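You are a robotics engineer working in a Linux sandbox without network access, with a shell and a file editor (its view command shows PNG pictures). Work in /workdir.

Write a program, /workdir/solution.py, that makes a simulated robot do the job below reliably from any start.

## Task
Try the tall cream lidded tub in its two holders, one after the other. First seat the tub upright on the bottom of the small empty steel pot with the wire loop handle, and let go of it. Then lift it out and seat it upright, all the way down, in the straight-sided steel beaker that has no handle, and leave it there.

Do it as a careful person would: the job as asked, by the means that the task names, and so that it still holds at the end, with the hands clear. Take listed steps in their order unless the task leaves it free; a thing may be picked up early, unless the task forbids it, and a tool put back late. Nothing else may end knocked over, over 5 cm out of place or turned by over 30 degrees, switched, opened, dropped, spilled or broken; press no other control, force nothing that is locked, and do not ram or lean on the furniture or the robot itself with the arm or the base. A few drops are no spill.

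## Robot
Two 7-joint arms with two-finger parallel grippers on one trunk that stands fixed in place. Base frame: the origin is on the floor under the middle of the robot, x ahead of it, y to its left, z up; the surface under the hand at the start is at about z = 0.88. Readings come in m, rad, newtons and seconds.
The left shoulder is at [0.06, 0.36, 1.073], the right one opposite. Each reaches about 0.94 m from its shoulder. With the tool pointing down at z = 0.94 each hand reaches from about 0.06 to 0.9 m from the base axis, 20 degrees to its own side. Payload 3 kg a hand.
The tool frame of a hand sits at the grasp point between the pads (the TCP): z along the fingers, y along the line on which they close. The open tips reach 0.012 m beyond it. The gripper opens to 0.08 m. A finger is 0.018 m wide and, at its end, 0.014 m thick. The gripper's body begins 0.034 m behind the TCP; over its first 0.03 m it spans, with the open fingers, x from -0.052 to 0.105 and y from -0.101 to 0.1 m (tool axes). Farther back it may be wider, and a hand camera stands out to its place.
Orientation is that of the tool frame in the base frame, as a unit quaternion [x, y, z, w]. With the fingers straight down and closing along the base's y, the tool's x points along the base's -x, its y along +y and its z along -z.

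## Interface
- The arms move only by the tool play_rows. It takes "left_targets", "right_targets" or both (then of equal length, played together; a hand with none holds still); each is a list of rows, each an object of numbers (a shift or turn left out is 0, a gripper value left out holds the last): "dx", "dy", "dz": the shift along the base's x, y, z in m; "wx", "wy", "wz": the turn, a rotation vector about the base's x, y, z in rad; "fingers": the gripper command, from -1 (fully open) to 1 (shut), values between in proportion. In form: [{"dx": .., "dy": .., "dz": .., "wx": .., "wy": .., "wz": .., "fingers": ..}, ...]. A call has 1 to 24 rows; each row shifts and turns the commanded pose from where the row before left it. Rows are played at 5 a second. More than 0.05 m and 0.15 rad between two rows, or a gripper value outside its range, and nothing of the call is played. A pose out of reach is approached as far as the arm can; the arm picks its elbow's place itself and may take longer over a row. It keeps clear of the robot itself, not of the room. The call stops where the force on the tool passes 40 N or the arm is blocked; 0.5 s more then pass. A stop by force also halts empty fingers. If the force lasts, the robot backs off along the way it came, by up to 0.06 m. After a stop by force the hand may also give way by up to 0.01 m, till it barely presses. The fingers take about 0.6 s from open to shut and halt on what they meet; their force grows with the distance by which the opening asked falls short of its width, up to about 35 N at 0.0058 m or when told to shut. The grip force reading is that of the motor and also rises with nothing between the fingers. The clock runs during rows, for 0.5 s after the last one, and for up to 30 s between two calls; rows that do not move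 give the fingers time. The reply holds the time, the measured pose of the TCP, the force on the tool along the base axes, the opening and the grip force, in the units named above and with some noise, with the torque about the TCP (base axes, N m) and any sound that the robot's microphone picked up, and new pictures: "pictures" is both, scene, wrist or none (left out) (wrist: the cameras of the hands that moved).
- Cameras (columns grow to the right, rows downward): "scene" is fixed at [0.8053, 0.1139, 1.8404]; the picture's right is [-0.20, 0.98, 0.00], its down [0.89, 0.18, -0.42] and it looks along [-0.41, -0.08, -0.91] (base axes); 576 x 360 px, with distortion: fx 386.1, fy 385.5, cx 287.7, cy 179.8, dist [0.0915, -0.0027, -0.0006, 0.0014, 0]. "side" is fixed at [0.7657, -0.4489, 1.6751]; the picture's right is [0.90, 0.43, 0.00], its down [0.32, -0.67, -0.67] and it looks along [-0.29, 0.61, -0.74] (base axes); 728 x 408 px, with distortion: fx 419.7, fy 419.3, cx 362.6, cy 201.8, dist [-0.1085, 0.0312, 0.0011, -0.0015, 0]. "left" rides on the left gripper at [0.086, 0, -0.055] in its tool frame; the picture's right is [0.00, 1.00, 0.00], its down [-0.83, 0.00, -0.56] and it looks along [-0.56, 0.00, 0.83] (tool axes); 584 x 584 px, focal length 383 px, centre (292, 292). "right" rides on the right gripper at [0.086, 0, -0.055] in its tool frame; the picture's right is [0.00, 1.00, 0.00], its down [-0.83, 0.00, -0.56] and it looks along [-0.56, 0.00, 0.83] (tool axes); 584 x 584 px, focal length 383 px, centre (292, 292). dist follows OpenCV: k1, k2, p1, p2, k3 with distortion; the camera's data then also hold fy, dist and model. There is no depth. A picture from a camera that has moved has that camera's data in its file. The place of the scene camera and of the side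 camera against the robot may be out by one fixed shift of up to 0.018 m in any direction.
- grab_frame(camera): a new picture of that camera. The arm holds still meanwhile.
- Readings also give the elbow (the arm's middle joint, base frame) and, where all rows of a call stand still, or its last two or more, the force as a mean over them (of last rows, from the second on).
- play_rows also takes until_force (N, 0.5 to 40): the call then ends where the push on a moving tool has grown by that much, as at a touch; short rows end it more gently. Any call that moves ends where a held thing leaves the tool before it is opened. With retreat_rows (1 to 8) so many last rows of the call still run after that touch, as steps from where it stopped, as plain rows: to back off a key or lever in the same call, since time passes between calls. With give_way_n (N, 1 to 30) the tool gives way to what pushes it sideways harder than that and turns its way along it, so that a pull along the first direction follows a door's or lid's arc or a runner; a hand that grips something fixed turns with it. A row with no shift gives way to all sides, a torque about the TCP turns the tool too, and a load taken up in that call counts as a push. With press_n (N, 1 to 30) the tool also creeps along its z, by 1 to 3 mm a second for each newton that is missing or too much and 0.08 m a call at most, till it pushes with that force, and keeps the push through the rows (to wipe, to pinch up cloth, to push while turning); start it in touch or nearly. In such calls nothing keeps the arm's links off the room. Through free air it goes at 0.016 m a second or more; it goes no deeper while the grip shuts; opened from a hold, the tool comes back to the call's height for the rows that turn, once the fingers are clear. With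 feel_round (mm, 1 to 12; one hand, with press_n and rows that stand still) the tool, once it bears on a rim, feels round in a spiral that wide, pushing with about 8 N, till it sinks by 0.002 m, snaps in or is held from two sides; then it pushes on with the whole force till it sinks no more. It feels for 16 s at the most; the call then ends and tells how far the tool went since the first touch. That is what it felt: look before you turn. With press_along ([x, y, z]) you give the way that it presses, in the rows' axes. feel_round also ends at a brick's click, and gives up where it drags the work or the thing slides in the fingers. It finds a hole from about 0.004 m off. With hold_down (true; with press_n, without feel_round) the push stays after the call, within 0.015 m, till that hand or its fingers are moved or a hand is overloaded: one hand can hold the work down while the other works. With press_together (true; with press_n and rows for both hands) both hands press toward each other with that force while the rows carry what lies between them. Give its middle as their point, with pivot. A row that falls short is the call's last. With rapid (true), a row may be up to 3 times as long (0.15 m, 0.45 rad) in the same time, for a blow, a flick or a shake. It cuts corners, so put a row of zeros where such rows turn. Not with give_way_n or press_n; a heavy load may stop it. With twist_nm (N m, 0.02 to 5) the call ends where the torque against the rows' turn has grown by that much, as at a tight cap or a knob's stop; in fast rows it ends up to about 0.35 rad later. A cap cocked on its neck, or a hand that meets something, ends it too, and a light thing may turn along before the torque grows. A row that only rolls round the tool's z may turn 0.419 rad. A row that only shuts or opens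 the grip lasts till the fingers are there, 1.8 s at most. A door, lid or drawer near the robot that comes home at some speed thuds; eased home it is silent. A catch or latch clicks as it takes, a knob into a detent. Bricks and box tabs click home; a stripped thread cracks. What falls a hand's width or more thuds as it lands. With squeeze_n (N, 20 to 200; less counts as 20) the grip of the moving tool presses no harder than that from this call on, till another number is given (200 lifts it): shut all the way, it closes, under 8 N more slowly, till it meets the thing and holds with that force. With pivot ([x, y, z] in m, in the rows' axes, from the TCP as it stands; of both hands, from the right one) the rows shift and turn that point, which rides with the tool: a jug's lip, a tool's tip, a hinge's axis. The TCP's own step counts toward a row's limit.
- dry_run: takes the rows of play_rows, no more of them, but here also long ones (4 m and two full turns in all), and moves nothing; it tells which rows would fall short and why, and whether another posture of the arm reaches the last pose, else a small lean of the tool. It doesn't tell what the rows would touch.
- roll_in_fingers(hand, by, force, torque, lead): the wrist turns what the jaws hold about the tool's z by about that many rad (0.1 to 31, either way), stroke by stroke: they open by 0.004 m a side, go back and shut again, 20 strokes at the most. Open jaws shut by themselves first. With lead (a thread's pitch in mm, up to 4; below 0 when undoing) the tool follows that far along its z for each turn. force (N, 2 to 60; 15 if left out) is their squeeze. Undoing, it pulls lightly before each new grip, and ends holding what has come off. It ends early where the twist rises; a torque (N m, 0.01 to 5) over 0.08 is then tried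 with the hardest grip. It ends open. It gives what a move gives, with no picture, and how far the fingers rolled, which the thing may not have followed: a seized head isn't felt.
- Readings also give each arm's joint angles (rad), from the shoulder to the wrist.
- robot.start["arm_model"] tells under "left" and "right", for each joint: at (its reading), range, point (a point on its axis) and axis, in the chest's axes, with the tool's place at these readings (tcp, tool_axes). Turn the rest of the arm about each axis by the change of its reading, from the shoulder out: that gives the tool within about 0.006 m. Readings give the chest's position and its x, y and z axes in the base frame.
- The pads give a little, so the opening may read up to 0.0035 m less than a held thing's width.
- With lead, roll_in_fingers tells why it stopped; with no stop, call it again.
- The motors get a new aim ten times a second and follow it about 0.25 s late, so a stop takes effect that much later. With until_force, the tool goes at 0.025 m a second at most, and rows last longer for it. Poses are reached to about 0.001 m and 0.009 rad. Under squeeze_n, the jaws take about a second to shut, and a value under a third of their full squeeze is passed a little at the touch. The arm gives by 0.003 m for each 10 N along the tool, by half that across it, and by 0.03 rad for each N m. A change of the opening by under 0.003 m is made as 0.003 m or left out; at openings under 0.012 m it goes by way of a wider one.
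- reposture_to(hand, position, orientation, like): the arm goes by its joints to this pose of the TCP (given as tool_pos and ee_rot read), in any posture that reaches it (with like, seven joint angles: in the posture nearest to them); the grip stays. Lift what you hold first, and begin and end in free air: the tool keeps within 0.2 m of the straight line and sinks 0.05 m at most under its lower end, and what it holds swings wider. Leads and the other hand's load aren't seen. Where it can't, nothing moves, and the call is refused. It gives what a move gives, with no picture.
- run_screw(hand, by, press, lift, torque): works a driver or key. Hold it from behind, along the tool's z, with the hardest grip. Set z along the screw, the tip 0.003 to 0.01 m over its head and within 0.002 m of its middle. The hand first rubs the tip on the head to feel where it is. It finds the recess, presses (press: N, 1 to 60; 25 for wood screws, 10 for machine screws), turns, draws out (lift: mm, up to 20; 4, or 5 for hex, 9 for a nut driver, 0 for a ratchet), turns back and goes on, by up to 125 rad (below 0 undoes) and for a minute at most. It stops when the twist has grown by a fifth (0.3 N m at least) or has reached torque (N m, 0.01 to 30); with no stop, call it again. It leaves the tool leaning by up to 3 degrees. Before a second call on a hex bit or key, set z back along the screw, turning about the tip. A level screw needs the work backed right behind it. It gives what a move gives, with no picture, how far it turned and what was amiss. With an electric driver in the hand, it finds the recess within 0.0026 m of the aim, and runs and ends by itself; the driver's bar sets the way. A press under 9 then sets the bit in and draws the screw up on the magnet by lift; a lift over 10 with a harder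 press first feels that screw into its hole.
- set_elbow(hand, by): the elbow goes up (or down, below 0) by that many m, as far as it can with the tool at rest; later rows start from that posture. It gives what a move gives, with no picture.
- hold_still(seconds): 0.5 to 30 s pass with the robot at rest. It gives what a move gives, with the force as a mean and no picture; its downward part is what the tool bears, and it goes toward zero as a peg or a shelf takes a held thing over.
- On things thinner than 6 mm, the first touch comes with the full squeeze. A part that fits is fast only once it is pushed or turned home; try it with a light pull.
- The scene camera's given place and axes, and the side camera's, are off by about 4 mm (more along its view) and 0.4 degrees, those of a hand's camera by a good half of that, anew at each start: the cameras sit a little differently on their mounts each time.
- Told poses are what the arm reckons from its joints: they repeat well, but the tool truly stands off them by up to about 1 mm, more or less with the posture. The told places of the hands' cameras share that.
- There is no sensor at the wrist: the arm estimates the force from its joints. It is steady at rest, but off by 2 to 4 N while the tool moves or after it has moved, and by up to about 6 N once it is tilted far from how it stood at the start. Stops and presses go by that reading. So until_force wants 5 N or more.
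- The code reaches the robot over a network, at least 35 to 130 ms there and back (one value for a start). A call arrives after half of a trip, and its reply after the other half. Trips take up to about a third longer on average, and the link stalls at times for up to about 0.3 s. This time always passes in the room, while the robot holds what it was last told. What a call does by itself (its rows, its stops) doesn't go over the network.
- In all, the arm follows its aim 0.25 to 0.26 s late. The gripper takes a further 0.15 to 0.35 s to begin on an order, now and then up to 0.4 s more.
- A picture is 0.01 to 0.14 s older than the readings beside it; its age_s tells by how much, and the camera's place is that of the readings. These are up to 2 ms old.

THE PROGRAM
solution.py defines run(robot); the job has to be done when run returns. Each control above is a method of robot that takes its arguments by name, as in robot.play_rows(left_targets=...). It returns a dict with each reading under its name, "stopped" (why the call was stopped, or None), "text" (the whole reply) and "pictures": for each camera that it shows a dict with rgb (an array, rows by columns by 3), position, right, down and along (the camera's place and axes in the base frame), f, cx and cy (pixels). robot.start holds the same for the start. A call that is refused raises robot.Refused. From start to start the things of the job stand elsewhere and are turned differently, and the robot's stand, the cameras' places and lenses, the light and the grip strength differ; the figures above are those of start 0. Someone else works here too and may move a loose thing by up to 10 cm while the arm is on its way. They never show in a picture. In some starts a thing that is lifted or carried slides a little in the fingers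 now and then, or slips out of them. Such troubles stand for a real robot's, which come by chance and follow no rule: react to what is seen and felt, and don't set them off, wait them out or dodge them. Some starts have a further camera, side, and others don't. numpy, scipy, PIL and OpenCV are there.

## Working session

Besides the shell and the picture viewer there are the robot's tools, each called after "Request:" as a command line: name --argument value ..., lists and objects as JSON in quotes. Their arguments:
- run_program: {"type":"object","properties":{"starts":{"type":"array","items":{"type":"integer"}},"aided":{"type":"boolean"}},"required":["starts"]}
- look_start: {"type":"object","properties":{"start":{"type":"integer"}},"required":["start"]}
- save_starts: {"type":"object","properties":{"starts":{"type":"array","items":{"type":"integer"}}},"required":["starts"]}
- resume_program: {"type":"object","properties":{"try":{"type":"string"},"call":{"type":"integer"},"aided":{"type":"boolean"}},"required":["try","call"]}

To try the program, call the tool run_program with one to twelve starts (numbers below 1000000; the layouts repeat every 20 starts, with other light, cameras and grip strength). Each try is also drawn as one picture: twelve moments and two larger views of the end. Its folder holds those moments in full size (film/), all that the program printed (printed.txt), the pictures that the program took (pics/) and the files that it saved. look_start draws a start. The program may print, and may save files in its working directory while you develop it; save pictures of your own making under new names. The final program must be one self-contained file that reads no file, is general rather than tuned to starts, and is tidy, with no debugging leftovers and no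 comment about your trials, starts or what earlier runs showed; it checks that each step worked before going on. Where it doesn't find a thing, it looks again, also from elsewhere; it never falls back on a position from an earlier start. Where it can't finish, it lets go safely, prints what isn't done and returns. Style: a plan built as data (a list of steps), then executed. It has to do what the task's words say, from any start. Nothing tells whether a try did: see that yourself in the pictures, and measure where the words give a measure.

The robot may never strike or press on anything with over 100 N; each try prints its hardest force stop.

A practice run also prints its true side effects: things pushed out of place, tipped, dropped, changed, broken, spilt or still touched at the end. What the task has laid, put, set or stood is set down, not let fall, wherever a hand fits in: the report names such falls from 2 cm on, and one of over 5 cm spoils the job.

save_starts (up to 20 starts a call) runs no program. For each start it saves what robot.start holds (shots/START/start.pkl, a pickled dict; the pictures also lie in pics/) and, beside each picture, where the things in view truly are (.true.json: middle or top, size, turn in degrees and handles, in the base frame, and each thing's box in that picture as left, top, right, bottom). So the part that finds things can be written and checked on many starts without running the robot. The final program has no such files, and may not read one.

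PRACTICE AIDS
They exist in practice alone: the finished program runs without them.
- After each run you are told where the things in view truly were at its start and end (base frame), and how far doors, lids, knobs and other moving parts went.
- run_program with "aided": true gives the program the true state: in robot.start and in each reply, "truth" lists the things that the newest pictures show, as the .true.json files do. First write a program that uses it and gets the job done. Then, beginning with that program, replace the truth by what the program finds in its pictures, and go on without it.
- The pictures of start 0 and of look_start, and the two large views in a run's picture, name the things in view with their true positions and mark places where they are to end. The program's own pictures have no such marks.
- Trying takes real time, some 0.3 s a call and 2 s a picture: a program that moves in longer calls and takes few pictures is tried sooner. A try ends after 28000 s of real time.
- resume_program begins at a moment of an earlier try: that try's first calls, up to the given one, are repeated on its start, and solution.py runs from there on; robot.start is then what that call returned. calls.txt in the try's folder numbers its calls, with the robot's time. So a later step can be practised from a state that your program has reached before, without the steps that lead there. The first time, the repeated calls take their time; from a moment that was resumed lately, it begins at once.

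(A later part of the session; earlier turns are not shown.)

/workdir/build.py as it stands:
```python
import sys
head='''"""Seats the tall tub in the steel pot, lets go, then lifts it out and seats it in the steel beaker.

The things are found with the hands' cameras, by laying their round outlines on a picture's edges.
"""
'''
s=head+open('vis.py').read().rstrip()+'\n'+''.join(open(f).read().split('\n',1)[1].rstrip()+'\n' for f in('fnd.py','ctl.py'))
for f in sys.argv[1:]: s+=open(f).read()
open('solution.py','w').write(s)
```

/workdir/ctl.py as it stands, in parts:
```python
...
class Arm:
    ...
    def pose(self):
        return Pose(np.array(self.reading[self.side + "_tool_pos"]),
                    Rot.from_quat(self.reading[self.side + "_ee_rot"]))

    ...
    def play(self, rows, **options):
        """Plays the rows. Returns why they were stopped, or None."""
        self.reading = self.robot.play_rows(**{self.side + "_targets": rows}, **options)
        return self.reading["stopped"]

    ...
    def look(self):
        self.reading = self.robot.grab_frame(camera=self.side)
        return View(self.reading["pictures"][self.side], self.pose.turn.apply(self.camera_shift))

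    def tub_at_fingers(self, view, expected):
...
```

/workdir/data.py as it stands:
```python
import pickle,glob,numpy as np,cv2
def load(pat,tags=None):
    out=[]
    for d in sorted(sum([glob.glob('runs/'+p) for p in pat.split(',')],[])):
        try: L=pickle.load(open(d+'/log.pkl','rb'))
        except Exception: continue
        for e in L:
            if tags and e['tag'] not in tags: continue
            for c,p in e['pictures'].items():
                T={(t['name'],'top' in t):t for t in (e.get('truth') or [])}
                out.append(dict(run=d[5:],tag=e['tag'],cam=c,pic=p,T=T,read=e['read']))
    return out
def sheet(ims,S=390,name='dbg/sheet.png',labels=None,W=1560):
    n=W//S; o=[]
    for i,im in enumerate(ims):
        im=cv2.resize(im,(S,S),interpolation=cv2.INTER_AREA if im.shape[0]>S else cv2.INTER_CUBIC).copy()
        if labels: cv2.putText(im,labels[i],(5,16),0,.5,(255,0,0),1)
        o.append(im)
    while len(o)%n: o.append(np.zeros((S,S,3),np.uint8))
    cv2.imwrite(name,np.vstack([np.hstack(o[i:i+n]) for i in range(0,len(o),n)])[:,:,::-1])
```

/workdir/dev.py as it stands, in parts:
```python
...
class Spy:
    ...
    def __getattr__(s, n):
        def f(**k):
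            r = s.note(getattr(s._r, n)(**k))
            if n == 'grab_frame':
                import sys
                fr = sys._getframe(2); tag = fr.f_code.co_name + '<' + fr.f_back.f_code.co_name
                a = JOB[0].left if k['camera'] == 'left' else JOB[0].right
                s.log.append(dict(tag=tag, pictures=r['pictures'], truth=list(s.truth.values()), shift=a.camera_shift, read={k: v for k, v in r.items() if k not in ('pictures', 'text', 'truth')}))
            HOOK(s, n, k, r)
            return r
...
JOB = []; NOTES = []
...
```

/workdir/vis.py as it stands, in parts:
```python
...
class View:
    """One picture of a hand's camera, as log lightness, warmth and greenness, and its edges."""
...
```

Request:
run_program --starts '[0,7,13]' --aided true

```text
start 0: the program crashed; ended at 1 s after 2 calls; force stops 0; side effects: none; picture: runs/009_start0/film.png
truly, at the start (base frame, m): tall tub middle [0.717, 0.026, 0.941], turned -145.0 degrees; melting pot top [0.578, 0.293, 0.884], turned 74.0 degrees; steel beaker top [0.508, -0.179, 0.884], turned 101.0 degrees; steel beaker middle [0.508, -0.179, 0.917], turned 101.0 degrees; melting pot middle [0.59, 0.335, 0.909], turned 74.0 degrees; tall tub lid middle [0.717, 0.026, 1.001], turned -145.0 degrees; dial middle [0.745, -0.4, 0.928], turned to 0.0 degrees (shut 0.0, open 355.0); lamp key middle [0.82, -0.164, 0.94], slid to -0.0 (shut 0.0, open 0.002); clean paper cup middle [0.734, 0.36, 0.916], turned -158.0 degrees; kitchen timer middle [0.745, -0.4, 0.897], turned -90.0 degrees
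truly, at the end (base frame, m): tall tub middle [0.717, 0.026, 0.941], turned -145.0 degrees; melting pot top [0.578, 0.293, 0.884], turned 74.0 degrees; steel beaker top [0.508, -0.179, 0.884], turned 101.0 degrees; steel beaker middle [0.508, -0.179, 0.917], turned 101.0 degrees; tall tub lid middle [0.717, 0.026, 1.001], turned -145.0 degrees; dial middle [0.745, -0.4, 0.928], turned to 0.0 degrees (shut 0.0, open 355.0); lamp key middle [0.82, -0.164, 0.94], slid to -0.0 (shut 0.0, open 0.002); kitchen timer middle [0.745, -0.4, 0.897], turned -90.0 degrees; melting pot middle [0.59, 0.335, 0.909], turned 74.0 degrees
truly, parts that move: dial turns from 0 (shut) to 355 (open) degrees: 0 at the start, 0 to 0 on the way, 0 at the end; lamp key slides from 0 (shut) to 2 (open) mm: -0 at the start, -0 to -0 on the way, -0 at the end

Traceback (most recent call last):
  File "solution.py", line 786, in run
    try: _run(spy)
         ~~~~^^^^^
  File "solution.py", line 719, in run
    step.action(job, step.holder)
    ~~~~~~~~~~~^^^^^^^^^^^^^^^^^^
  File "solution.py", line 543, in survey
    view = arm.look()
  File "solution.py", line 461, in look
    return View(self.reading["pictures"][self.side], self.pose.turn.apply(self.camera_shift))
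                                                     ^^^^^^^^^
  File "solution.py", line 395, in pose
    return Pose(np.array(self.reading[self.side + "_tool_pos"]),
                         ~~~~~~~~~~~~^^^^^^^^^^^^^^^^^^^^^^^^^
KeyError: 'left_tool_pos'

start 7: the program crashed; ended at 0 s after 0 calls; force stops 0; side effects: none; picture: runs/009_start7/film.png
truly, at the start (base frame, m): tall tub middle [0.538, -0.296, 0.941], turned -113.0 degrees; melting pot top [0.746, 0.118, 0.884], turned 111.0 degrees; steel beaker top [0.658, -0.146, 0.884], turned 107.0 degrees; tall tub lid middle [0.538, -0.296, 1.001], turned -113.0 degrees; melting pot middle [0.73, 0.159, 0.909], turned 111.0 degrees; steel beaker middle [0.658, -0.146, 0.917], turned 107.0 degrees; dial middle [0.745, -0.4, 0.928], turned to 0.0 degrees (shut 0.0, open 355.0); kitchen timer middle [0.745, -0.4, 0.897], turned -90.0 degrees; clean paper cup middle [0.734, 0.36, 0.916], turned -158.0 degrees; dye bottle cap middle [0.859, 0.229, 0.932], turned 125.0 degrees; used wick tab middle [0.89, 0.023, 0.958], turned 90.0 degrees; cut wick end middle [0.896, 0.037, 0.956], turned 130.0 degrees; dye bottle cap middle [0.864, 0.264, 0.932], turned 56.0 degrees; fragrance bottle cap middle [0.874, 0.294, 0.964], turned 100.0 degrees; used wick tab middle [0.903, 0.056, 0.958], turned 90.0 degrees; fragrance bottle cap middle [0.862, 0.322, 0.964], turned 100.0 degrees
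truly, at the end (base frame, m): tall tub middle [0.538, -0.296, 0.941], turned -113.0 degrees; melting pot top [0.746, 0.118, 0.884], turned 111.0 degrees; steel beaker top [0.658, -0.146, 0.884], turned 107.0 degrees; tall tub lid middle [0.538, -0.296, 1.001], turned -113.0 degrees; melting pot middle [0.73, 0.159, 0.909], turned 111.0 degrees; steel beaker middle [0.658, -0.146, 0.917], turned 107.0 degrees; dial middle [0.745, -0.4, 0.928], turned to 0.0 degrees (shut 0.0, open 355.0); kitchen timer middle [0.745, -0.4, 0.897], turned -90.0 degrees; clean paper cup middle [0.734, 0.36, 0.916], turned -158.0 degrees; dye bottle cap middle [0.859, 0.229, 0.932], turned 125.0 degrees; used wick tab middle [0.89, 0.023, 0.958], turned 90.0 degrees; cut wick end middle [0.896, 0.037, 0.956], turned 130.0 degrees; dye bottle cap middle [0.864, 0.264, 0.932], turned 56.0 degrees; fragrance bottle cap middle [0.874, 0.294, 0.964], turned 100.0 degrees; used wick tab middle [0.903, 0.056, 0.958], turned 90.0 degrees; fragrance bottle cap middle [0.862, 0.322, 0.964], turned 100.0 degrees
truly, parts that move: dial turns from 0 (shut) to 355 (open) degrees: 0 at the start, 0 to 0 on the way, 0 at the end
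Traceback (most recent call last):
  File "solution.py", line 785, in run
    spy = Spy(robot)
  File "solution.py", line 742, in __init__
    s.note(robot.start); s.log = []
    ~~~~~~^^^^^^^^^^^^^
  File "solution.py", line 747, in note
    if k in s.truth and 'centre' in t and t['name'] in ('steel beaker', 'melting pot', 'clean paper cup', 'kitchen timer') + (() if JOB[0].arm.load else ('tall tub',)):
                                                                                                                                    ~~~^^^
IndexError: list index out of range

start 13: the program crashed; ended at 0 s after 0 calls; force stops 0; side effects: none; picture: runs/009_start13/film.png
truly, at the start (base frame, m): tall tub middle [0.618, -0.179, 0.941], turned 53.0 degrees; melting pot top [0.678, 0.186, 0.884], turned -142.0 degrees; steel beaker top [0.482, -0.08, 0.884], turned 144.0 degrees; tall tub lid middle [0.618, -0.179, 1.001], turned 53.0 degrees; steel beaker middle [0.482, -0.08, 0.917], turned 144.0 degrees; lamp key middle [0.77, -0.214, 0.94], slid to -0.0 (shut 0.0, open 0.002); dial middle [0.695, -0.45, 0.928], turned to 0.0 degrees (shut 0.0, open 355.0); kitchen timer middle [0.695, -0.45, 0.897], turned -90.0 degrees; melting pot middle [0.643, 0.159, 0.909], turned -142.0 degrees; dome lamp middle [0.809, -0.221, 0.913], turned 102.0 degrees; clean paper cup middle [0.684, 0.31, 0.916], turned -158.0 degrees; fragrance bottle cap middle [0.812, 0.272, 0.964], turned 100.0 degrees; fragrance bottle cap middle [0.824, 0.244, 0.964], turned 100.0 degrees; charging lead middle [0.851, -0.335, 0.882]; chopstick middle [0.872, -0.067, 0.975], turned 150.0 degrees; dye bottle cap middle [0.809, 0.179, 0.932], turned 125.0 degrees
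truly, at the end (base frame, m): tall tub middle [0.618, -0.179, 0.941], turned 53.0 degrees; melting pot top [0.678, 0.186, 0.884], turned -142.0 degrees; steel beaker top [0.482, -0.08, 0.884], turned 144.0 degrees; tall tub lid middle [0.618, -0.179, 1.001], turned 53.0 degrees; steel beaker middle [0.482, -0.08, 0.917], turned 144.0 degrees; lamp key middle [0.77, -0.214, 0.94], slid to -0.0 (shut 0.0, open 0.002); dial middle [0.695, -0.45, 0.928], turned to 0.0 degrees (shut 0.0, open 355.0); kitchen timer middle [0.695, -0.45, 0.897], turned -90.0 degrees; melting pot middle [0.643, 0.159, 0.909], turned -142.0 degrees; dome lamp middle [0.809, -0.221, 0.913], turned 102.0 degrees; clean paper cup middle [0.684, 0.31, 0.916], turned -158.0 degrees; fragrance bottle cap middle [0.812, 0.272, 0.964], turned 100.0 degrees; fragrance bottle cap middle [0.824, 0.244, 0.964], turned 100.0 degrees; charging lead middle [0.851, -0.335, 0.882]; chopstick middle [0.872, -0.067, 0.975], turned 150.0 degrees; dye bottle cap middle [0.809, 0.179, 0.932], turned 125.0 degrees
truly, parts that move: lamp key slides from 0 (shut) to 2 (open) mm: -0 at the start, -0 to -0 on the way, -0 at the end; dial turns from 0 (shut) to 355 (open) degrees: 0 at the start, 0 to 0 on the way, 0 at the end
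Traceback (most recent call last):
  File "solution.py", line 785, in run
    spy = Spy(robot)
  File "solution.py", line 742, in __init__
    s.note(robot.start); s.log = []
    ~~~~~~^^^^^^^^^^^^^
  File "solution.py", line 747, in note
    if k in s.truth and 'centre' in t and t['name'] in ('steel beaker', 'melting pot', 'clean paper cup', 'kitchen timer') + (() if JOB[0].arm.load else ('tall tub',)):
                                                                                                                                    ~~~^^^
IndexError: list index out of range
```

```bash
cd /workdir; python - <<'E'
s=open('ctl.py').read()
s=s.replace("""        self.reading = self.robot.grab_frame(camera=self.side)
        return View(self.reading["pictures"][self.side], self.pose.turn.apply(self.camera_shift))
""","""        \"\"\"Lets the arm settle, so that its reading and the picture belong together.\"\"\"
        self.play([{}])
        picture = self.robot.grab_frame(camera=self.side)["pictures"][self.side]
        return View(picture, self.pose.turn.apply(self.camera_shift))
""")
open('ctl.py','w').write(s)
s=open('dev.py').read()
s=s.replace("(() if JOB[0].arm.load else","(() if JOB and JOB[0].arm.load else")
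s=s.replace("read={k: v for k, v in r.items() if","read={k: v for k, v in a.reading.items() if")
open('dev.py','w').write(s)
E
python build.py dev.py
```

```text
(no output)
```

Request:
run_program --starts '[0]' --aided true

```text
start 0: the program ran to its end; ended at 96 s after 71 calls; force stops 0; side effects: none; picture: runs/010_start0/film.png
truly, at the start (base frame, m): tall tub middle [0.717, 0.026, 0.941], turned -145.0 degrees; melting pot top [0.578, 0.293, 0.884], turned 74.0 degrees; steel beaker top [0.508, -0.179, 0.884], turned 101.0 degrees; steel beaker middle [0.508, -0.179, 0.917], turned 101.0 degrees; melting pot middle [0.59, 0.335, 0.909], turned 74.0 degrees; tall tub lid middle [0.717, 0.026, 1.001], turned -145.0 degrees; dial middle [0.745, -0.4, 0.928], turned to 0.0 degrees (shut 0.0, open 355.0); lamp key middle [0.82, -0.164, 0.94], slid to -0.0 (shut 0.0, open 0.002); clean paper cup middle [0.734, 0.36, 0.916], turned -158.0 degrees; kitchen timer middle [0.745, -0.4, 0.897], turned -90.0 degrees
truly, at the end (base frame, m): tall tub middle [0.509, -0.178, 0.957], turned -172.0 degrees; melting pot top [0.578, 0.293, 0.884], turned 74.0 degrees; steel beaker top [0.509, -0.179, 0.884], turned 101.0 degrees; fan blades middle [0.446, 0.924, 1.1], turned to 0.0 degrees (shut 0.0, open 360.0)
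truly, parts that move: dial turns from 0 (shut) to 355 (open) degrees: 0 at the start, 0 to 0 on the way, 0 at the end; lamp key slides from 0 (shut) to 2 (open) mm: -0 at the start, -0 to -0 on the way, -0 at the end; fan blades turns from 0 (shut) to 360 (open) degrees: 0 at the start, 0 to 0 on the way, 0 at the end
Done: the tub stood in the pot and now stands in the beaker.
| l0.00 t89 t89 cal(0.8,1.1,-0.5) t89 h93/26/0 h79/15/0 h76/15/0 p97 h77/15/0 p97 h82/16/0 SIT(97 0.7,0.2) t93 SIT(95 2.6,-0.2) | l0.00 t94 h82/25/0 h79/15/0 h78/15/0 b89 h79/15/0 b84 h77/16/0 SIT(82 0.9,0.6) t85 SIT(84 1.4,0.5)
```

```bash
cd /workdir; cut -c1-150 runs/010_start0/calls.txt | head -48; python - <<'E'
from data import *
for d in load('010*'): 
    r=d['read']; c=d['cam']; print(d['tag'],r['time_s'],r[c+'_width'],r[c+'_gripper_force'],r[c+'_tool_pos'],d['T']['tall tub',False]['centre'])
E
```

```text
1 1.2 s play_rows
2 1.9 s play_rows
3 2.0 s grab_frame
4 4.8 s play_rows
5 5.6 s play_rows
6 5.6 s grab_frame
7 10.5 s play_rows
8 12.8 s play_rows
9 14.3 s play_rows
10 14.4 s grab_frame
11 15.8 s dry_run
12 19.6 s play_rows
13 20.3 s play_rows
14 20.4 s grab_frame
15 24.0 s play_rows
16 24.8 s play_rows
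17 24.8 s grab_frame
18 26.3 s play_rows
19 27.1 s play_rows
20 27.1 s grab_frame
21 28.3 s play_rows
22 31.1 s play_rows
23 31.9 s play_rows
24 31.9 s grab_frame
25 34.4 s play_rows
26 36.2 s play_rows
27 36.9 s play_rows
28 37.0 s grab_frame
29 40.7 s play_rows
30 41.5 s play_rows
31 41.5 s grab_frame
32 43.1 s play_rows
33 43.9 s play_rows
34 43.9 s grab_frame
35 49.9 s play_rows
36 50.6 s play_rows
37 50.6 s grab_frame
38 53.0 s play_rows
39 53.9 s play_rows
40 55.1 s play_rows
41 56.8 s play_rows
42 57.6 s play_rows
43 57.6 s grab_frame
44 58.0 s dry_run
45 58.8 s play_rows
46 59.5 s play_rows
47 59.6 s grab_frame
48 60.8 s play_rows
survey<run 1.9 0.08 0.1 [0.5297, 0.21, 1.32] [0.717, 0.026, 0.941]
survey<run 5.6 0.08 0.0 [0.5291, -0.2103, 1.3197] [0.717, 0.026, 0.941]
survey<run 14.3 0.08 0.1 [0.6307, 0.0797, 1.2398] [0.717, 0.026, 0.941]
home_in<calibrate 20.3 0.08 0.0 [0.7184, 0.0251, 1.1471] [0.717, 0.026, 0.941]
home_in<calibrate 24.8 0.08 0.1 [0.7175, 0.027, 1.146] [0.717, 0.026, 0.941]
home_in<take_tub 27.1 0.08 0.0 [0.7179, 0.0249, 1.0552] [0.717, 0.026, 0.941]
take_tub<run 31.9 0.08 0.0 [0.7175, 0.0262, 0.9805] [0.717, 0.026, 0.941]
look_past_load<take_tub 36.9 0.0611 35.2 [0.7178, 0.0262, 1.0901] [0.717, 0.026, 1.041]
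look_past_load<line_up 41.5 0.0611 34.9 [0.5776, 0.2912, 1.1003] [0.577, 0.291, 1.051]
look_past_load<line_up 43.9 0.0611 34.6 [0.5771, 0.2944, 1.1011] [0.577, 0.294, 1.051]
look_past_load<seat_tub 50.6 0.0611 34.8 [0.577, 0.2945, 0.9946] [0.576, 0.294, 0.945]
let_go<run 57.6 0.08 0.2 [0.5764, 0.2945, 1.0906] [0.579, 0.296, 0.945]
home_in<take_tub 59.5 0.08 0.1 [0.5799, 0.2963, 1.06] [0.579, 0.296, 0.945]
take_tub<run 64.3 0.08 0.1 [0.5794, 0.2962, 0.9849] [0.579, 0.296, 0.945]
look_past_load<take_tub 69.5 0.061 34.9 [0.5791, 0.2962, 1.0895] [0.579, 0.296, 1.04]
look_past_load<line_up 75.5 0.061 34.6 [0.5111, -0.1779, 1.1018] [0.511, -0.178, 1.052]
look_past_load<line_up 78.0 0.061 34.8 [0.5093, -0.1782, 1.1008] [0.509, -0.178, 1.051]
look_past_load<seat_tub 84.7 0.061 34.8 [0.5093, -0.1787, 1.007] [0.509, -0.178, 0.957]
let_go<run 91.4 0.0798 0.0 [0.5086, -0.1782, 1.09] [0.509, -0.178, 0.957]
```

View /workdir/runs/010_start0/film.png

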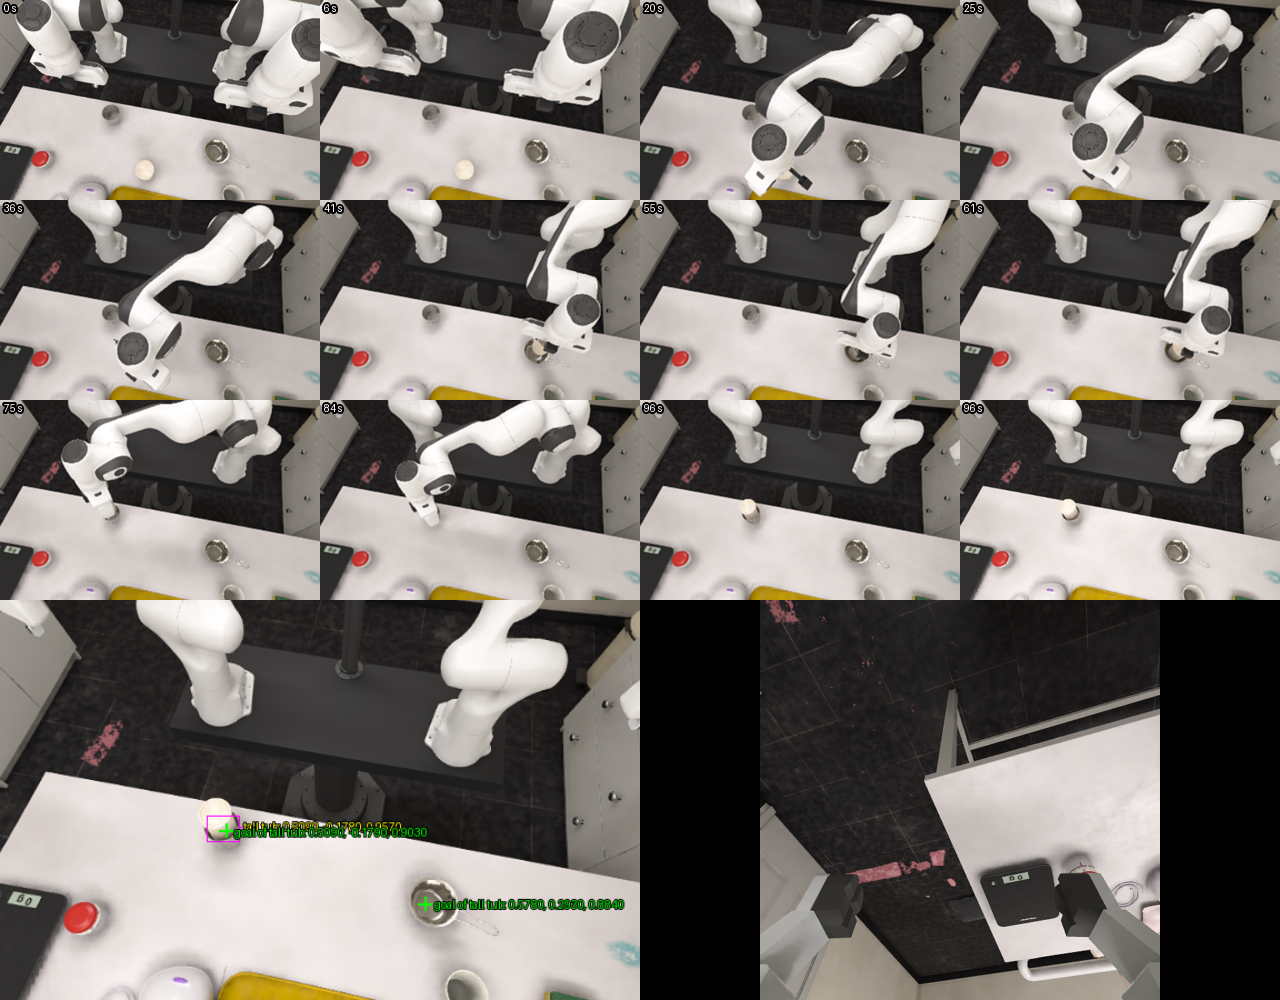

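Request:
run_program --starts '[101,102,103,104,105,106,107,108,109,110,111,112]' --aided true

```text
start 101: the program ran to its end; ended at 105 s after 74 calls; force stops 0; side effects: none; picture: runs/011_start101/film.png
truly, at the start (base frame, m): tall tub middle [0.693, -0.313, 0.941], turned 29.0 degrees; melting pot top [0.513, 0.198, 0.884], turned 150.0 degrees; steel beaker top [0.458, -0.092, 0.884], turned -168.0 degrees; tall tub lid middle [0.693, -0.313, 1.001], turned 29.0 degrees; melting pot middle [0.475, 0.22, 0.909], turned 150.0 degrees; steel beaker middle [0.458, -0.092, 0.917], turned -168.0 degrees; dial middle [0.695, -0.4, 0.928], turned to 0.0 degrees (shut 0.0, open 355.0); lamp key middle [0.77, -0.164, 0.94], slid to -0.0 (shut 0.0, open 0.002); kitchen timer middle [0.695, -0.4, 0.897], turned -90.0 degrees; clean paper cup middle [0.684, 0.36, 0.916], turned -158.0 degrees; dye bottle cap middle [0.809, 0.229, 0.932], turned 125.0 degrees; fragrance bottle cap middle [0.824, 0.294, 0.964], turned 100.0 degrees; fragrance bottle cap middle [0.812, 0.322, 0.964], turned 100.0 degrees; dome lamp middle [0.809, -0.171, 0.913], turned 102.0 degrees; dye bottle cap middle [0.814, 0.264, 0.932], turned 56.0 degrees
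truly, at the end (base frame, m): tall tub middle [0.459, -0.092, 0.957], turned 47.0 degrees; melting pot top [0.513, 0.198, 0.884], turned 150.0 degrees; fan blades middle [0.396, 0.924, 1.1], turned to 0.0 degrees (shut 0.0, open 360.0)
truly, parts that move: dial turns from 0 (shut) to 355 (open) degrees: 0 at the start, 0 to 0 on the way, 0 at the end; lamp key slides from 0 (shut) to 2 (open) mm: -0 at the start, -0 to -0 on the way, -0 at the end; fan blades turns from 0 (shut) to 360 (open) degrees: 0 at the start, 0 to 0 on the way, 0 at the end; kitchen scale tare button slides from 0 (shut) to 2 (open) mm: -0 at the start, -0 to -0 on the way, -0 at the end
Done: the tub stood in the pot and now stands in the beaker.
| r0.00 t77 t87 cal(-0.1,-0.3,5.3) t83 h93/25/1 h85/15/1 h85/15/0 p96 h83/15/0 p97 h80/15/0 SIT(97 1.8,0.7) t86 SIT(98 0.7,0.2) | l0.00 t86 t87 cal(2.7,-1.5,-1.5) t93 h85/25/1 h89/25/0 h90/25/0 b85 h90/25/0 b87 h87/25/0 SIT(84 0.2,0.9) t88 SIT(85 0.5,0.8)

start 102: the program ran to its end; ended at 85 s after 63 calls; force stops 0; side effects: none; picture: runs/011_start102/film.png
truly, at the start (base frame, m): tall tub middle [0.483, -0.154, 0.941], turned 106.0 degrees; melting pot top [0.555, 0.121, 0.884], turned 68.0 degrees; steel beaker top [0.488, -0.02, 0.884], turned 79.0 degrees; tall tub lid middle [0.483, -0.154, 1.001], turned 106.0 degrees; dial middle [0.695, -0.4, 0.928], turned to 0.0 degrees (shut 0.0, open 355.0); lamp key middle [0.77, -0.165, 0.94], slid to -0.0 (shut 0.0, open 0.002); kitchen timer middle [0.695, -0.4, 0.897], turned -90.0 degrees; steel beaker middle [0.488, -0.02, 0.917], turned 79.0 degrees; clean paper cup middle [0.684, 0.36, 0.916], turned -158.0 degrees; dome lamp middle [0.809, -0.171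, 0.913], turned 102.0 degrees; fragrance bottle cap middle [0.812, 0.322, 0.964], turned 100.0 degrees; fragrance bottle cap middle [0.824, 0.293, 0.964], turned 100.0 degrees; melting pot middle [0.571, 0.162, 0.909], turned 68.0 degrees; dye bottle cap middle [0.814, 0.264, 0.932], turned 56.0 degrees; dye bottle cap middle [0.809, 0.229, 0.932], turned 125.0 degrees; fragrance bottle middle [0.812, 0.322, 0.926], turned 100.0 degrees
truly, at the end (base frame, m): tall tub middle [0.488, -0.02, 0.957], turned 115.0 degrees; melting pot top [0.555, 0.121, 0.884], turned 68.0 degrees
truly, parts that move: dial turns from 0 (shut) to 355 (open) degrees: 0 at the start, 0 to 0 on the way, 0 at the end; lamp key slides from 0 (shut) to 2 (open) mm: -0 at the start, -0 to -0 on the way, -0 at the end
Done: the tub stood in the pot and now stands in the beaker.
| l0.00 t90 t93 cal(1.8,-1.1,-1.4) t91 h91/26/0 h88/26/0 h86/26/0 p97 h87/26/0 p97 h83/26/0 SIT(82 0.4,1.1) t92 SIT(97 1.0,0.6) | l0.00 t89 h87/25/0 h84/25/0 h85/25/0 b89 h79/25/0 SIT(83 0.1,1.2) t88 SIT(84 0.3,1.1)

start 103: the program ran to its end; ended at 98 s after 71 calls; force stops 0; side effects: none; picture: runs/011_start103/film.png
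truly, at the start (base frame, m): tall tub middle [0.677, -0.255, 0.941], turned -137.0 degrees; melting pot top [0.635, 0.177, 0.884], turned 156.0 degrees; steel beaker top [0.503, -0.056, 0.884], turned 139.0 degrees; tall tub lid middle [0.677, -0.255, 1.001], turned -137.0 degrees; melting pot middle [0.595, 0.195, 0.909], turned 156.0 degrees; steel beaker middle [0.503, -0.056, 0.917], turned 139.0 degrees; dial middle [0.745, -0.35, 0.928], turned to 0.0 degrees (shut 0.0, open 355.0); used wick tab middle [0.89, 0.072, 0.958], turned 90.0 degrees; cut wick end middle [0.896, 0.087, 0.956], turned 130.0 degrees; used wick tab middle [0.903, 0.106, 0.958], turned 90.0 degrees; dye bottle cap middle [0.859, 0.279, 0.932], turned 125.0 degrees; used wick tab middle [0.913, 0.115, 0.958], turned 90.0 degrees; cut wick end middle [0.901, 0.055, 0.957], turned 131.0 degrees; used wick tab middle [0.911, 0.092, 0.958], turned 90.0 degrees; flower glass middle [0.88, 0.165, 0.913], turned 113.0 degrees; cut wick end middle [0.916, 0.099, 0.956], turned 128.0 degrees
truly, at the end (base frame, m): tall tub middle [0.503, -0.056, 0.957], turned -128.0 degrees; melting pot top [0.635, 0.177, 0.884], turned 156.0 degrees; steel beaker top [0.503, -0.056, 0.884], turned 139.0 degrees
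truly, parts that move: dial turns from 0 (shut) to 355 (open) degrees: 0 at the start, 0 to 0 on the way, 0 at the end; lamp key slides from 0 (shut) to 2 (open) mm: -0 at the start, -0 to -0 on the way, -0 at the end; kitchen scale tare button slides from 0 (shut) to 2 (open) mm: -0 at the start, -0 to -0 on the way, -0 at the end
Done: the tub stood in the pot and now stands in the beaker.
| r0.13 t90 t97 cal(-0.3,0.9,-2.9) t93 h87/23/0 h84/24/0 h85/23/0 p94 h84/23/0 SIT(94 1.9,0.9) t92 SIT(99 1.7,-0.0) | l0.00 t87 t88 cal(2.3,1.4,-3.1) t85 h83/26/0 h88/26/0 h87/26/0 b91 h88/26/0 b82 h86/26/0 SIT(85 1.3,0.4) t89 SIT(87 0.0,0.4)

start 104: the program ran to its end; ended at 106 s after 70 calls; force stops 0; side effects: none; picture: runs/011_start104/film.png
truly, at the start (base frame, m): tall tub middle [0.538, -0.376, 0.941], turned 166.0 degrees; melting pot top [0.561, 0.16, 0.884], turned -176.0 degrees; steel beaker top [0.573, -0.14, 0.884], turned -115.0 degrees; tall tub lid middle [0.538, -0.376, 1.001], turned 166.0 degrees; melting pot middle [0.517, 0.157, 0.909], turned -176.0 degrees; fragrance bottle cap middle [0.824, 0.244, 0.964], turned 100.0 degrees; fragrance bottle cap middle [0.812, 0.272, 0.964], turned 100.0 degrees; dye bottle cap middle [0.809, 0.179, 0.932], turned 125.0 degrees; dye bottle cap middle [0.814, 0.214, 0.932], turned 56.0 degrees; clean paper cup middle [0.684, 0.31, 0.916], turned -158.0 degrees; dye bottle cap middle [0.837, 0.181, 0.932], turned 91.0 degrees; dye bottle cap middle [0.837, 0.202, 0.932], turned 128.0 degrees; dye bottle middle [0.809, 0.179, 0.91], turned 125.0 degrees; fragrance bottle middle [0.824, 0.244, 0.926], turned 100.0 degrees; flower glass middle [0.827, 0.123, 0.913], turned 101.0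 degrees; dye bottle middle [0.814, 0.214, 0.91], turned 56.0 degrees
truly, at the end (base frame, m): tall tub middle [0.572, -0.14, 0.957], turned -168.0 degrees; melting pot top [0.561, 0.16, 0.884], turned -176.0 degrees; steel beaker top [0.572, -0.14, 0.884], turned -115.0 degrees; fan blades middle [0.396, 0.874, 1.1], turned to 0.0 degrees (shut 0.0, open 360.0)
truly, parts that move: dial turns from 0 (shut) to 355 (open) degrees: 0 at the start, 0 to 0 on the way, 0 at the end; lamp key slides from 0 (shut) to 2 (open) mm: -0 at the start, -0 to -0 on the way, -0 at the end; fan blades turns from 0 (shut) to 360 (open) degrees: 0 at the start, 0 to 0 on the way, 0 at the end; kitchen scale tare button slides from 0 (shut) to 2 (open) mm: -0 at the start, -0 to -0 on the way, -0 at the end
Done: the tub stood in the pot and now stands in the beaker.
| r0.00 t86 t95 cal(-0.7,-1.7,0.3) t90 h86/26/0 h87/26/0 h87/25/0 p97 h85/26/0 p99 h85/26/0 SIT(87 0.8,0.3) t89 SIT(98 0.0,-0.3) | l0.00 t87 t88 cal(-0.4,0.3,0.4) t92 h86/25/0 h90/25/0 h89/25/0 b83 h84/25/0 SIT(82 0.7,0.7) t88 SIT(87 0.4,0.3)

start 105: the program ran to its end; ended at 103 s after 73 calls; force stops 0; side effects: none; picture: runs/011_start105/film.png
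truly, at the start (base frame, m): tall tub middle [0.556, -0.316, 0.941], turned 26.0 degrees; melting pot top [0.514, 0.196, 0.884], turned -171.0 degrees; steel beaker top [0.605, 0.06, 0.884], turned 136.0 degrees; tall tub lid middle [0.556, -0.316, 1.001], turned 26.0 degrees; lamp key middle [0.77, -0.165, 0.94], slid to -0.0 (shut 0.0, open 0.002); melting pot middle [0.471, 0.189, 0.909], turned -171.0 degrees; dial middle [0.695, -0.4, 0.928], turned to 0.0 degrees (shut 0.0, open 355.0); kitchen timer middle [0.695, -0.4, 0.897], turned -90.0 degrees; steel beaker middle [0.605, 0.06, 0.917], turned 136.0 degrees; dome lamp middle [0.809, -0.171, 0.913], turned 102.0 degrees; clean paper cup middle [0.684, 0.36, 0.916], turned -158.0 degrees; fragrance bottle cap middle [0.812, 0.322, 0.964], turned 100.0 degrees; fragrance bottle cap middle [0.824, 0.293, 0.964], turned 100.0 degrees; paper roll middle [0.964, -0.324, 0.98], turned 90.0 degrees; charging lead middle [0.851, -0.286, 0.882]; chopstick middle [0.872, -0.017, 0.975], turned 150.0 degrees
truly, at the end (base frame, m): tall tub middle [0.605, 0.061, 0.957], turned 63.0 degrees; melting pot top [0.514, 0.196, 0.884], turned -171.0 degrees
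truly, parts that move: lamp key slides from 0 (shut) to 2 (open) mm: -0 at the start, -0 to -0 on the way, -0 at the end; dial turns from 0 (shut) to 355 (open) degrees: 0 at the start, 0 to 0 on the way, 0 at the end; kitchen scale tare button slides from 0 (shut) to 2 (open) mm: -0 at the start, -0 to -0 on the way, -0 at the end
Done: the tub stood in the pot and now stands in the beaker.
| r0.00 t90 t95 cal(-2.7,-1.8,-4.5) t94 h85/26/0 h83/26/0 h86/26/0 p97 h86/26/0 p96 h83/26/0 SIT(92 1.1,0.7) t89 SIT(99 0.9,0.3) | l0.00 t87 t90 cal(-3.1,-0.5,1.5) t95 h80/25/0 h88/25/0 h87/25/0 b75 h88/25/0 b77 h84/25/0 SIT(81 0.4,0.7) t87 SIT(87 0.2,0.6)

start 106: the program ran to its end; ended at 108 s after 73 calls; force stops 0; side effects: none; picture: runs/011_start106/film.png
truly, at the start (base frame, m): tall tub middle [0.662, -0.289, 0.941], turned 94.0 degrees; melting pot top [0.553, 0.21, 0.884], turned 143.0 degrees; steel beaker top [0.566, 0.002, 0.884], turned -123.0 degrees; tall tub lid middle [0.662, -0.289, 1.001], turned 94.0 degrees; melting pot middle [0.518, 0.237, 0.909], turned 143.0 degrees; steel beaker middle [0.566, 0.002, 0.917], turned -123.0 degrees; clean paper cup middle [0.734, 0.36, 0.916], turned -158.0 degrees; dial middle [0.745, -0.4, 0.928], turned to 0.0 degrees (shut 0.0, open 355.0); lamp key middle [0.82, -0.164, 0.94], slid to -0.0 (shut 0.0, open 0.002); fragrance bottle cap middle [0.862, 0.322, 0.964], turned 100.0 degrees
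truly, at the end (base frame, m): tall tub middle [0.567, 0.003, 0.957], turned 119.0 degrees; melting pot top [0.553, 0.21, 0.884], turned 143.0 degrees; fan blades middle [0.446, 0.924, 1.1], turned to 0.0 degrees (shut 0.0, open 360.0)
truly, parts that move: dial turns from 0 (shut) to 355 (open) degrees: 0 at the start, 0 to 0 on the way, 0 at the end; lamp key slides from 0 (shut) to 2 (open) mm: -0 at the start, -0 to -0 on the way, -0 at the end; fan blades turns from 0 (shut) to 360 (open) degrees: 0 at the start, 0 to 0 on the way, 0 at the end; kitchen scale tare button slides from 0 (shut) to 2 (open) mm: -0 at the start, -0 to -0 on the way, -0 at the end
Done: the tub stood in the pot and now stands in the beaker.
| r0.00 t89 t97 cal(-1.7,1.1,-4.2) t92 h85/25/0 h82/25/0 h83/25/0 p97 h82/25/0 p97 h80/25/0 SIT(96 0.7,1.0) t88 SIT(98 0.7,0.3) | l0.00 t85 t90 cal(0.8,-1.4,0.3) t92 h83/26/0 h90/26/0 h90/26/0 b81 h91/26/0 b89 h89/26/0 SIT(85 0.3,1.0) t88 SIT(86 0.2,0.6)

start 107: the program ran to its end; ended at 98 s after 70 calls; force stops 0; side effects: none; picture: runs/011_start107/film.png
truly, at the start (base frame, m): tall tub middle [0.538, -0.296, 0.941], turned -113.0 degrees; melting pot top [0.746, 0.118, 0.884], turned 111.0 degrees; steel beaker top [0.658, -0.146, 0.884], turned 107.0 degrees; tall tub lid middle [0.538, -0.296, 1.001], turned -113.0 degrees; dial middle [0.745, -0.4, 0.928], turned to 0.0 degrees (shut 0.0, open 355.0); kitchen timer middle [0.745, -0.4, 0.897], turned -90.0 degrees; melting pot middle [0.73, 0.159, 0.909], turned 111.0 degrees; steel beaker middle [0.658, -0.146, 0.917], turned 107.0 degrees; clean paper cup middle [0.734, 0.36, 0.916], turned -158.0 degrees; fragrance bottle cap middle [0.874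, 0.293, 0.964], turned 100.0 degrees; dye bottle cap middle [0.859, 0.229, 0.932], turned 125.0 degrees; fragrance bottle cap middle [0.862, 0.322, 0.964], turned 100.0 degrees; dye bottle cap middle [0.864, 0.264, 0.932], turned 56.0 degrees; lamp key middle [0.82, -0.165, 0.94], slid to -0.0 (shut 0.0, open 0.002)
truly, at the end (base frame, m): tall tub middle [0.658, -0.146, 0.957], turned -97.0 degrees; melting pot top [0.746, 0.118, 0.884], turned 111.0 degrees
truly, parts that move: dial turns from 0 (shut) to 355 (open) degrees: 0 at the start, 0 to 0 on the way, 0 at the end; lamp key slides from 0 (shut) to 2 (open) mm: -0 at the start, -0 to -0 on the way, -0 at the end; kitchen scale tare button slides from 0 (shut) to 2 (open) mm: -0 at the start, -0 to -0 on the way, -0 at the end
Done: the tub stood in the pot and now stands in the beaker.
| l0.26 t89 t85 cal(0.3,0.1,-2.2) t83 h75/22/0 h82/15/14 h72/16/1 p89 h74/16/0 p91 h77/16/0 SIT(91 1.2,0.5) t84 SIT(94 2.2,0.7) | l0.13 t83 h81/24/1 h80/24/0 h85/24/0 b84 h84/24/0 b85 h81/23/0 SIT(81 0.7,1.1) t89 SIT(81 0.4,0.4)

start 108: the program ran to its end; ended at 110 s after 73 calls; force stops 0; side effects: none; picture: runs/011_start108/film.png
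truly, at the start (base frame, m): tall tub middle [0.576, -0.242, 0.941], turned 46.0 degrees; melting pot top [0.634, 0.08, 0.884], turned 36.0 degrees; steel beaker top [0.56, -0.089, 0.884], turned -167.0 degrees; tall tub lid middle [0.576, -0.242, 1.001], turned 46.0 degrees; melting pot middle [0.67, 0.106, 0.909], turned 36.0 degrees; steel beaker middle [0.56, -0.089, 0.917], turned -167.0 degrees; clean paper cup middle [0.734, 0.31, 0.916], turned -158.0 degrees; fragrance bottle cap middle [0.862, 0.272, 0.964], turned 100.0 degrees; fragrance bottle cap middle [0.874, 0.243, 0.964], turned 100.0 degrees; dye bottle cap middle [0.859, 0.179, 0.932], turned 125.0 degrees; dye bottle cap middle [0.864, 0.214, 0.932], turned 56.0 degrees; dye bottle cap middle [0.887, 0.18, 0.932], turned 91.0 degrees; dye bottle cap middle [0.887, 0.202, 0.932], turned 128.0 degrees; dye bottle middle [0.859, 0.179, 0.91], turned 125.0 degrees; fragrance bottle middle [0.862, 0.272, 0.926], turned 100.0 degrees; fragrance bottle middle [0.874, 0.243, 0.926], turned 100.0 degrees
truly, at the end (base frame, m): tall tub middle [0.56, -0.089, 0.957], turned 55.0 degrees; melting pot top [0.634, 0.08, 0.884], turned 36.0 degrees; fan blades middle [0.446, 0.874, 1.1], turned to 0.0 degrees (shut 0.0, open 360.0)
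truly, parts that move: fan blades turns from 0 (shut) to 360 (open) degrees: 0 at the start, 0 to 0 on the way, 0 at the end; lamp key slides from 0 (shut) to 2 (open) mm: -0 at the start, -0 to -0 on the way, -0 at the end; dial turns from 0 (shut) to 355 (open) degrees: 0 at the start, 0 to 0 on the way, 0 at the end
Done: the tub stood in the pot and now stands in the beaker.
| r0.00 t90 t95 cal(-0.3,0.2,0.3) t92 h82/25/0 h85/25/0 h85/25/0 p96 h83/25/0 p95 h84/25/0 SIT(97 1.1,0.2) t88 SIT(99 0.6,-0.3) | l0.00 t82 t85 cal(2.9,1.7,-1.8) t90 h85/25/0 h87/26/0 h90/25/0 b95 h89/25/0 b83 h84/26/0 SIT(84 0.4,0.7) t86 SIT(86 1.0,0.6)

start 109: the program ran to its end; ended at 107 s after 73 calls; force stops 0; side effects: none; picture: runs/011_start109/film.png
truly, at the start (base frame, m): tall tub middle [0.524, -0.225, 0.941], turned 42.0 degrees; melting pot top [0.516, 0.217, 0.884], turned -33.0 degrees; steel beaker top [0.467, 0.02, 0.884], turned 154.0 degrees; tall tub lid middle [0.524, -0.225, 1.001], turned 42.0 degrees; clean paper cup middle [0.734, 0.36, 0.916], turned -158.0 degrees; dial middle [0.745, -0.4, 0.928], turned to 0.0 degrees (shut 0.0, open 355.0); melting pot middle [0.553, 0.193, 0.909], turned -33.0 degrees; fragrance bottle cap middle [0.862, 0.322, 0.964], turned 100.0 degrees; kitchen timer middle [0.745, -0.4, 0.897], turned -90.0 degrees; fragrance bottle cap middle [0.874, 0.293, 0.964], turned 100.0 degrees; lamp key middle [0.82, -0.165, 0.94], slid to -0.0 (shut 0.0, open 0.002); steel beaker middle [0.467, 0.02, 0.917], turned 154.0 degrees; dye bottle cap middle [0.864, 0.264, 0.932], turned 56.0 degrees; dye bottle cap middle [0.859, 0.229, 0.932], turned 125.0 degrees; fragrance bottle middle [0.862, 0.322, 0.926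], turned 100.0 degrees; candle wick middle [0.847, 0.36, 0.916], turned 90.0 degrees
truly, at the end (base frame, m): tall tub middle [0.467, 0.021, 0.957], turned 55.0 degrees; melting pot top [0.516, 0.217, 0.884], turned -33.0 degrees; fan blades middle [0.446, 0.924, 1.1], turned to 0.0 degrees (shut 0.0, open 360.0)
truly, parts that move: dial turns from 0 (shut) to 355 (open) degrees: 0 at the start, 0 to 0 on the way, 0 at the end; lamp key slides from 0 (shut) to 2 (open) mm: -0 at the start, -0 to -0 on the way, -0 at the end; fan blades turns from 0 (shut) to 360 (open) degrees: 0 at the start, 0 to 0 on the way, 0 at the end
Done: the tub stood in the pot and now stands in the beaker.
| r0.00 t89 t97 cal(-3.1,-2.4,-1.5) t94 h88/25/0 h85/25/0 h86/25/0 p96 h86/25/0 p93 h83/25/0 SIT(92 0.4,0.3) t89 SIT(98 0.5,0.1) | l0.00 t81 t88 cal(-1.2,1.1,2.1) t94 h82/24/0 h84/24/0 h85/24/0 b88 h86/25/0 b87 h83/24/0 SIT(86 1.0,0.7) t88 SIT(87 0.8,0.7)

start 110: the program ran to its end; ended at 91 s after 66 calls; force stops 0; side effects: none; picture: runs/011_start110/film.png
truly, at the start (base frame, m): tall tub middle [0.658, -0.302, 0.941], turned 52.0 degrees; melting pot top [0.426, 0.242, 0.884], turned -83.0 degrees; steel beaker top [0.61, -0.148, 0.884], turned -25.0 degrees; tall tub lid middle [0.658, -0.302, 1.001], turned 52.0 degrees; melting pot middle [0.431, 0.199, 0.909], turned -83.0 degrees; steel beaker middle [0.61, -0.148, 0.917], turned -25.0 degrees; dial middle [0.695, -0.4, 0.928], turned to 0.0 degrees (shut 0.0, open 355.0); kitchen timer middle [0.695, -0.4, 0.897], turned -90.0 degrees; clean paper cup middle [0.684, 0.36, 0.916], turned -158.0 degrees; dye bottle cap middle [0.809, 0.229, 0.932], turned 125.0 degrees;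 fragrance bottle cap middle [0.824, 0.294, 0.964], turned 100.0 degrees; dye bottle cap middle [0.814, 0.264, 0.932], turned 56.0 degrees; fragrance bottle cap middle [0.812, 0.322, 0.964], turned 100.0 degrees; dye bottle middle [0.809, 0.229, 0.91], turned 125.0 degrees; dye bottle cap middle [0.837, 0.231, 0.932], turned 91.0 degrees; flower glass middle [0.827, 0.173, 0.913], turned 101.0 degrees
truly, at the end (base frame, m): tall tub middle [0.611, -0.148, 0.957], turned 68.0 degrees; melting pot top [0.426, 0.242, 0.884], turned -83.0 degrees; steel beaker top [0.611, -0.148, 0.884], turned -25.0 degrees
truly, parts that move: dial turns from 0 (shut) to 355 (open) degrees: 0 at the start, 0 to 0 on the way, 0 at the end; lamp key slides from 0 (shut) to 2 (open) mm: -0 at the start, -0 to -0 on the way, -0 at the end; kitchen scale tare button slides from 0 (shut) to 2 (open) mm: -0 at the start, -0 to -0 on the way, -0 at the end
Done: the tub stood in the pot and now stands in the beaker.
| r0.00 t83 t96 cal(-0.1,-0.3,-3.7) t93 h88/25/0 h85/25/0 h84/26/0 p93 h86/26/1 p87 h84/26/0 SIT(93 0.3,0.5) t84 SIT(94 0.3,0.0) | r0.00 t86 h83/25/0 h87/26/0 h81/26/0 b77 h82/26/0 b81 h80/26/0 SIT(81 0.8,0.9) t81 SIT(85 0.8,0.5)

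start 111: the program ran to its end; ended at 94 s after 67 calls; force stops 0; side effects: none; picture: runs/011_start111/film.png
truly, at the start (base frame, m): tall tub middle [0.39, -0.057, 0.941], turned 15.0 degrees; melting pot top [0.377, 0.184, 0.884], turned 90.0 degrees; steel beaker top [0.54, 0.197, 0.884], turned -149.0 degrees; tall tub lid middle [0.39, -0.057, 1.001], turned 15.0 degrees; steel beaker middle [0.54, 0.197, 0.917], turned -149.0 degrees; clean paper cup middle [0.634, 0.36, 0.916], turned -158.0 degrees; lamp key middle [0.72, -0.165, 0.94], slid to -0.0 (shut 0.0, open 0.002); melting pot middle [0.377, 0.228, 0.909], turned 90.0 degrees; fragrance bottle cap middle [0.762, 0.322, 0.964], turned 100.0 degrees; used wick tab middle [0.79, 0.022, 0.958], turned 90.0 degrees; chopstick middle [0.822, -0.017, 0.975], turned 150.0 degrees; fragrance bottle cap middle [0.774, 0.293, 0.964], turned 100.0 degrees; cut wick end middle [0.815, -0.031, 0.957], turned 97.0 degrees; dome lamp middle [0.759, -0.171, 0.913], turned 102.0 degrees; used wick tab middle [0.807, 0.01, 0.958], turned 90.0 degrees; chopstick middle [0.832, -0.008, 0.974], turned 152.0 degrees
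truly, at the end (base frame, m): tall tub middle [0.54, 0.197, 0.957], turned 48.0 degrees; melting pot top [0.377, 0.184, 0.884], turned 90.0 degrees
truly, parts that move: lamp key slides from 0 (shut) to 2 (open) mm: -0 at the start, -0 to -0 on the way, -0 at the end; dial turns from 0 (shut) to 355 (open) degrees: 0 at the start, 0 to 0 on the way, 0 at the end
Done: the tub stood in the pot and now stands in the beaker.
| l0.00 t89 t96 cal(0.9,1.5,1.6) t96 h90/25/0 h91/25/0 h89/25/1 p93 h88/25/0 p92 h85/25/0 SIT(96 0.8,0.6) t96 SIT(95 0.3,0.1) | l0.00 t95 h83/26/0 h86/25/0 h89/25/0 b94 h86/25/0 b87 h82/26/0 SIT(85 0.4,0.8) t83 SIT(83 1.2,0.9)

start 112: the program ran to its end; ended at 98 s after 70 calls; force stops 0; side effects: none; picture: runs/011_start112/film.png
truly, at the start (base frame, m): tall tub middle [0.448, -0.009, 0.941], turned -105.0 degrees; melting pot top [0.44, 0.314, 0.884], turned 59.0 degrees; steel beaker top [0.584, -0.089, 0.884], turned -138.0 degrees; tall tub lid middle [0.448, -0.009, 1.001], turned -105.0 degrees; melting pot middle [0.462, 0.352, 0.909], turned 59.0 degrees; steel beaker middle [0.584, -0.089, 0.917], turned -138.0 degrees; lamp key middle [0.77, -0.164, 0.94], slid to -0.0 (shut 0.0, open 0.002); clean paper cup middle [0.684, 0.36, 0.916], turned -158.0 degrees; dome lamp middle [0.809, -0.171, 0.913], turned 102.0 degrees; dial middle [0.695, -0.4, 0.928], turned to 0.0 degrees (shut 0.0, open 355.0); fragrance bottle cap middle [0.812, 0.322, 0.964], turned 100.0 degrees; chopstick middle [0.872, -0.017, 0.975], turned 150.0 degrees; used wick tab middle [0.84, 0.023, 0.958], turned 90.0 degrees; used wick tab middle [0.857, 0.01, 0.958], turned 90.0 degrees; fragrance bottle cap middle [0.824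, 0.294, 0.964], turned 100.0 degrees; chopstick middle [0.882, -0.008, 0.974], turned 152.0 degrees
truly, at the end (base frame, m): tall tub middle [0.585, -0.089, 0.957], turned -101.0 degrees; melting pot top [0.44, 0.314, 0.884], turned 59.0 degrees; steel beaker top [0.585, -0.089, 0.884], turned -138.0 degrees; melting pot middle [0.462, 0.352, 0.909], turned 59.0 degrees
truly, parts that move: lamp key slides from 0 (shut) to 2 (open) mm: -0 at the start, -0 to -0 on the way, -0 at the end; dial turns from 0 (shut) to 355 (open) degrees: 0 at the start, 0 to 0 on the way, 0 at the end
Done: the tub stood in the pot and now stands in the beaker.
| l0.00 t86 t88 cal(2.6,-3.7,-3.6) t88 h84/25/1 h86/25/1 h85/25/0 p89 h85/25/0 p96 h84/26/0 p98 h81/26/0 SIT(87 1.1,0.8) t86 SIT(98 1.0,0.3) | l0.00 t87 h86/27/1 h88/27/1 h87/26/0 b73 h87/26/0 b79 h87/26/0 SIT(77 0.2,0.3) t88 SIT(84 0.5,0.2)
```

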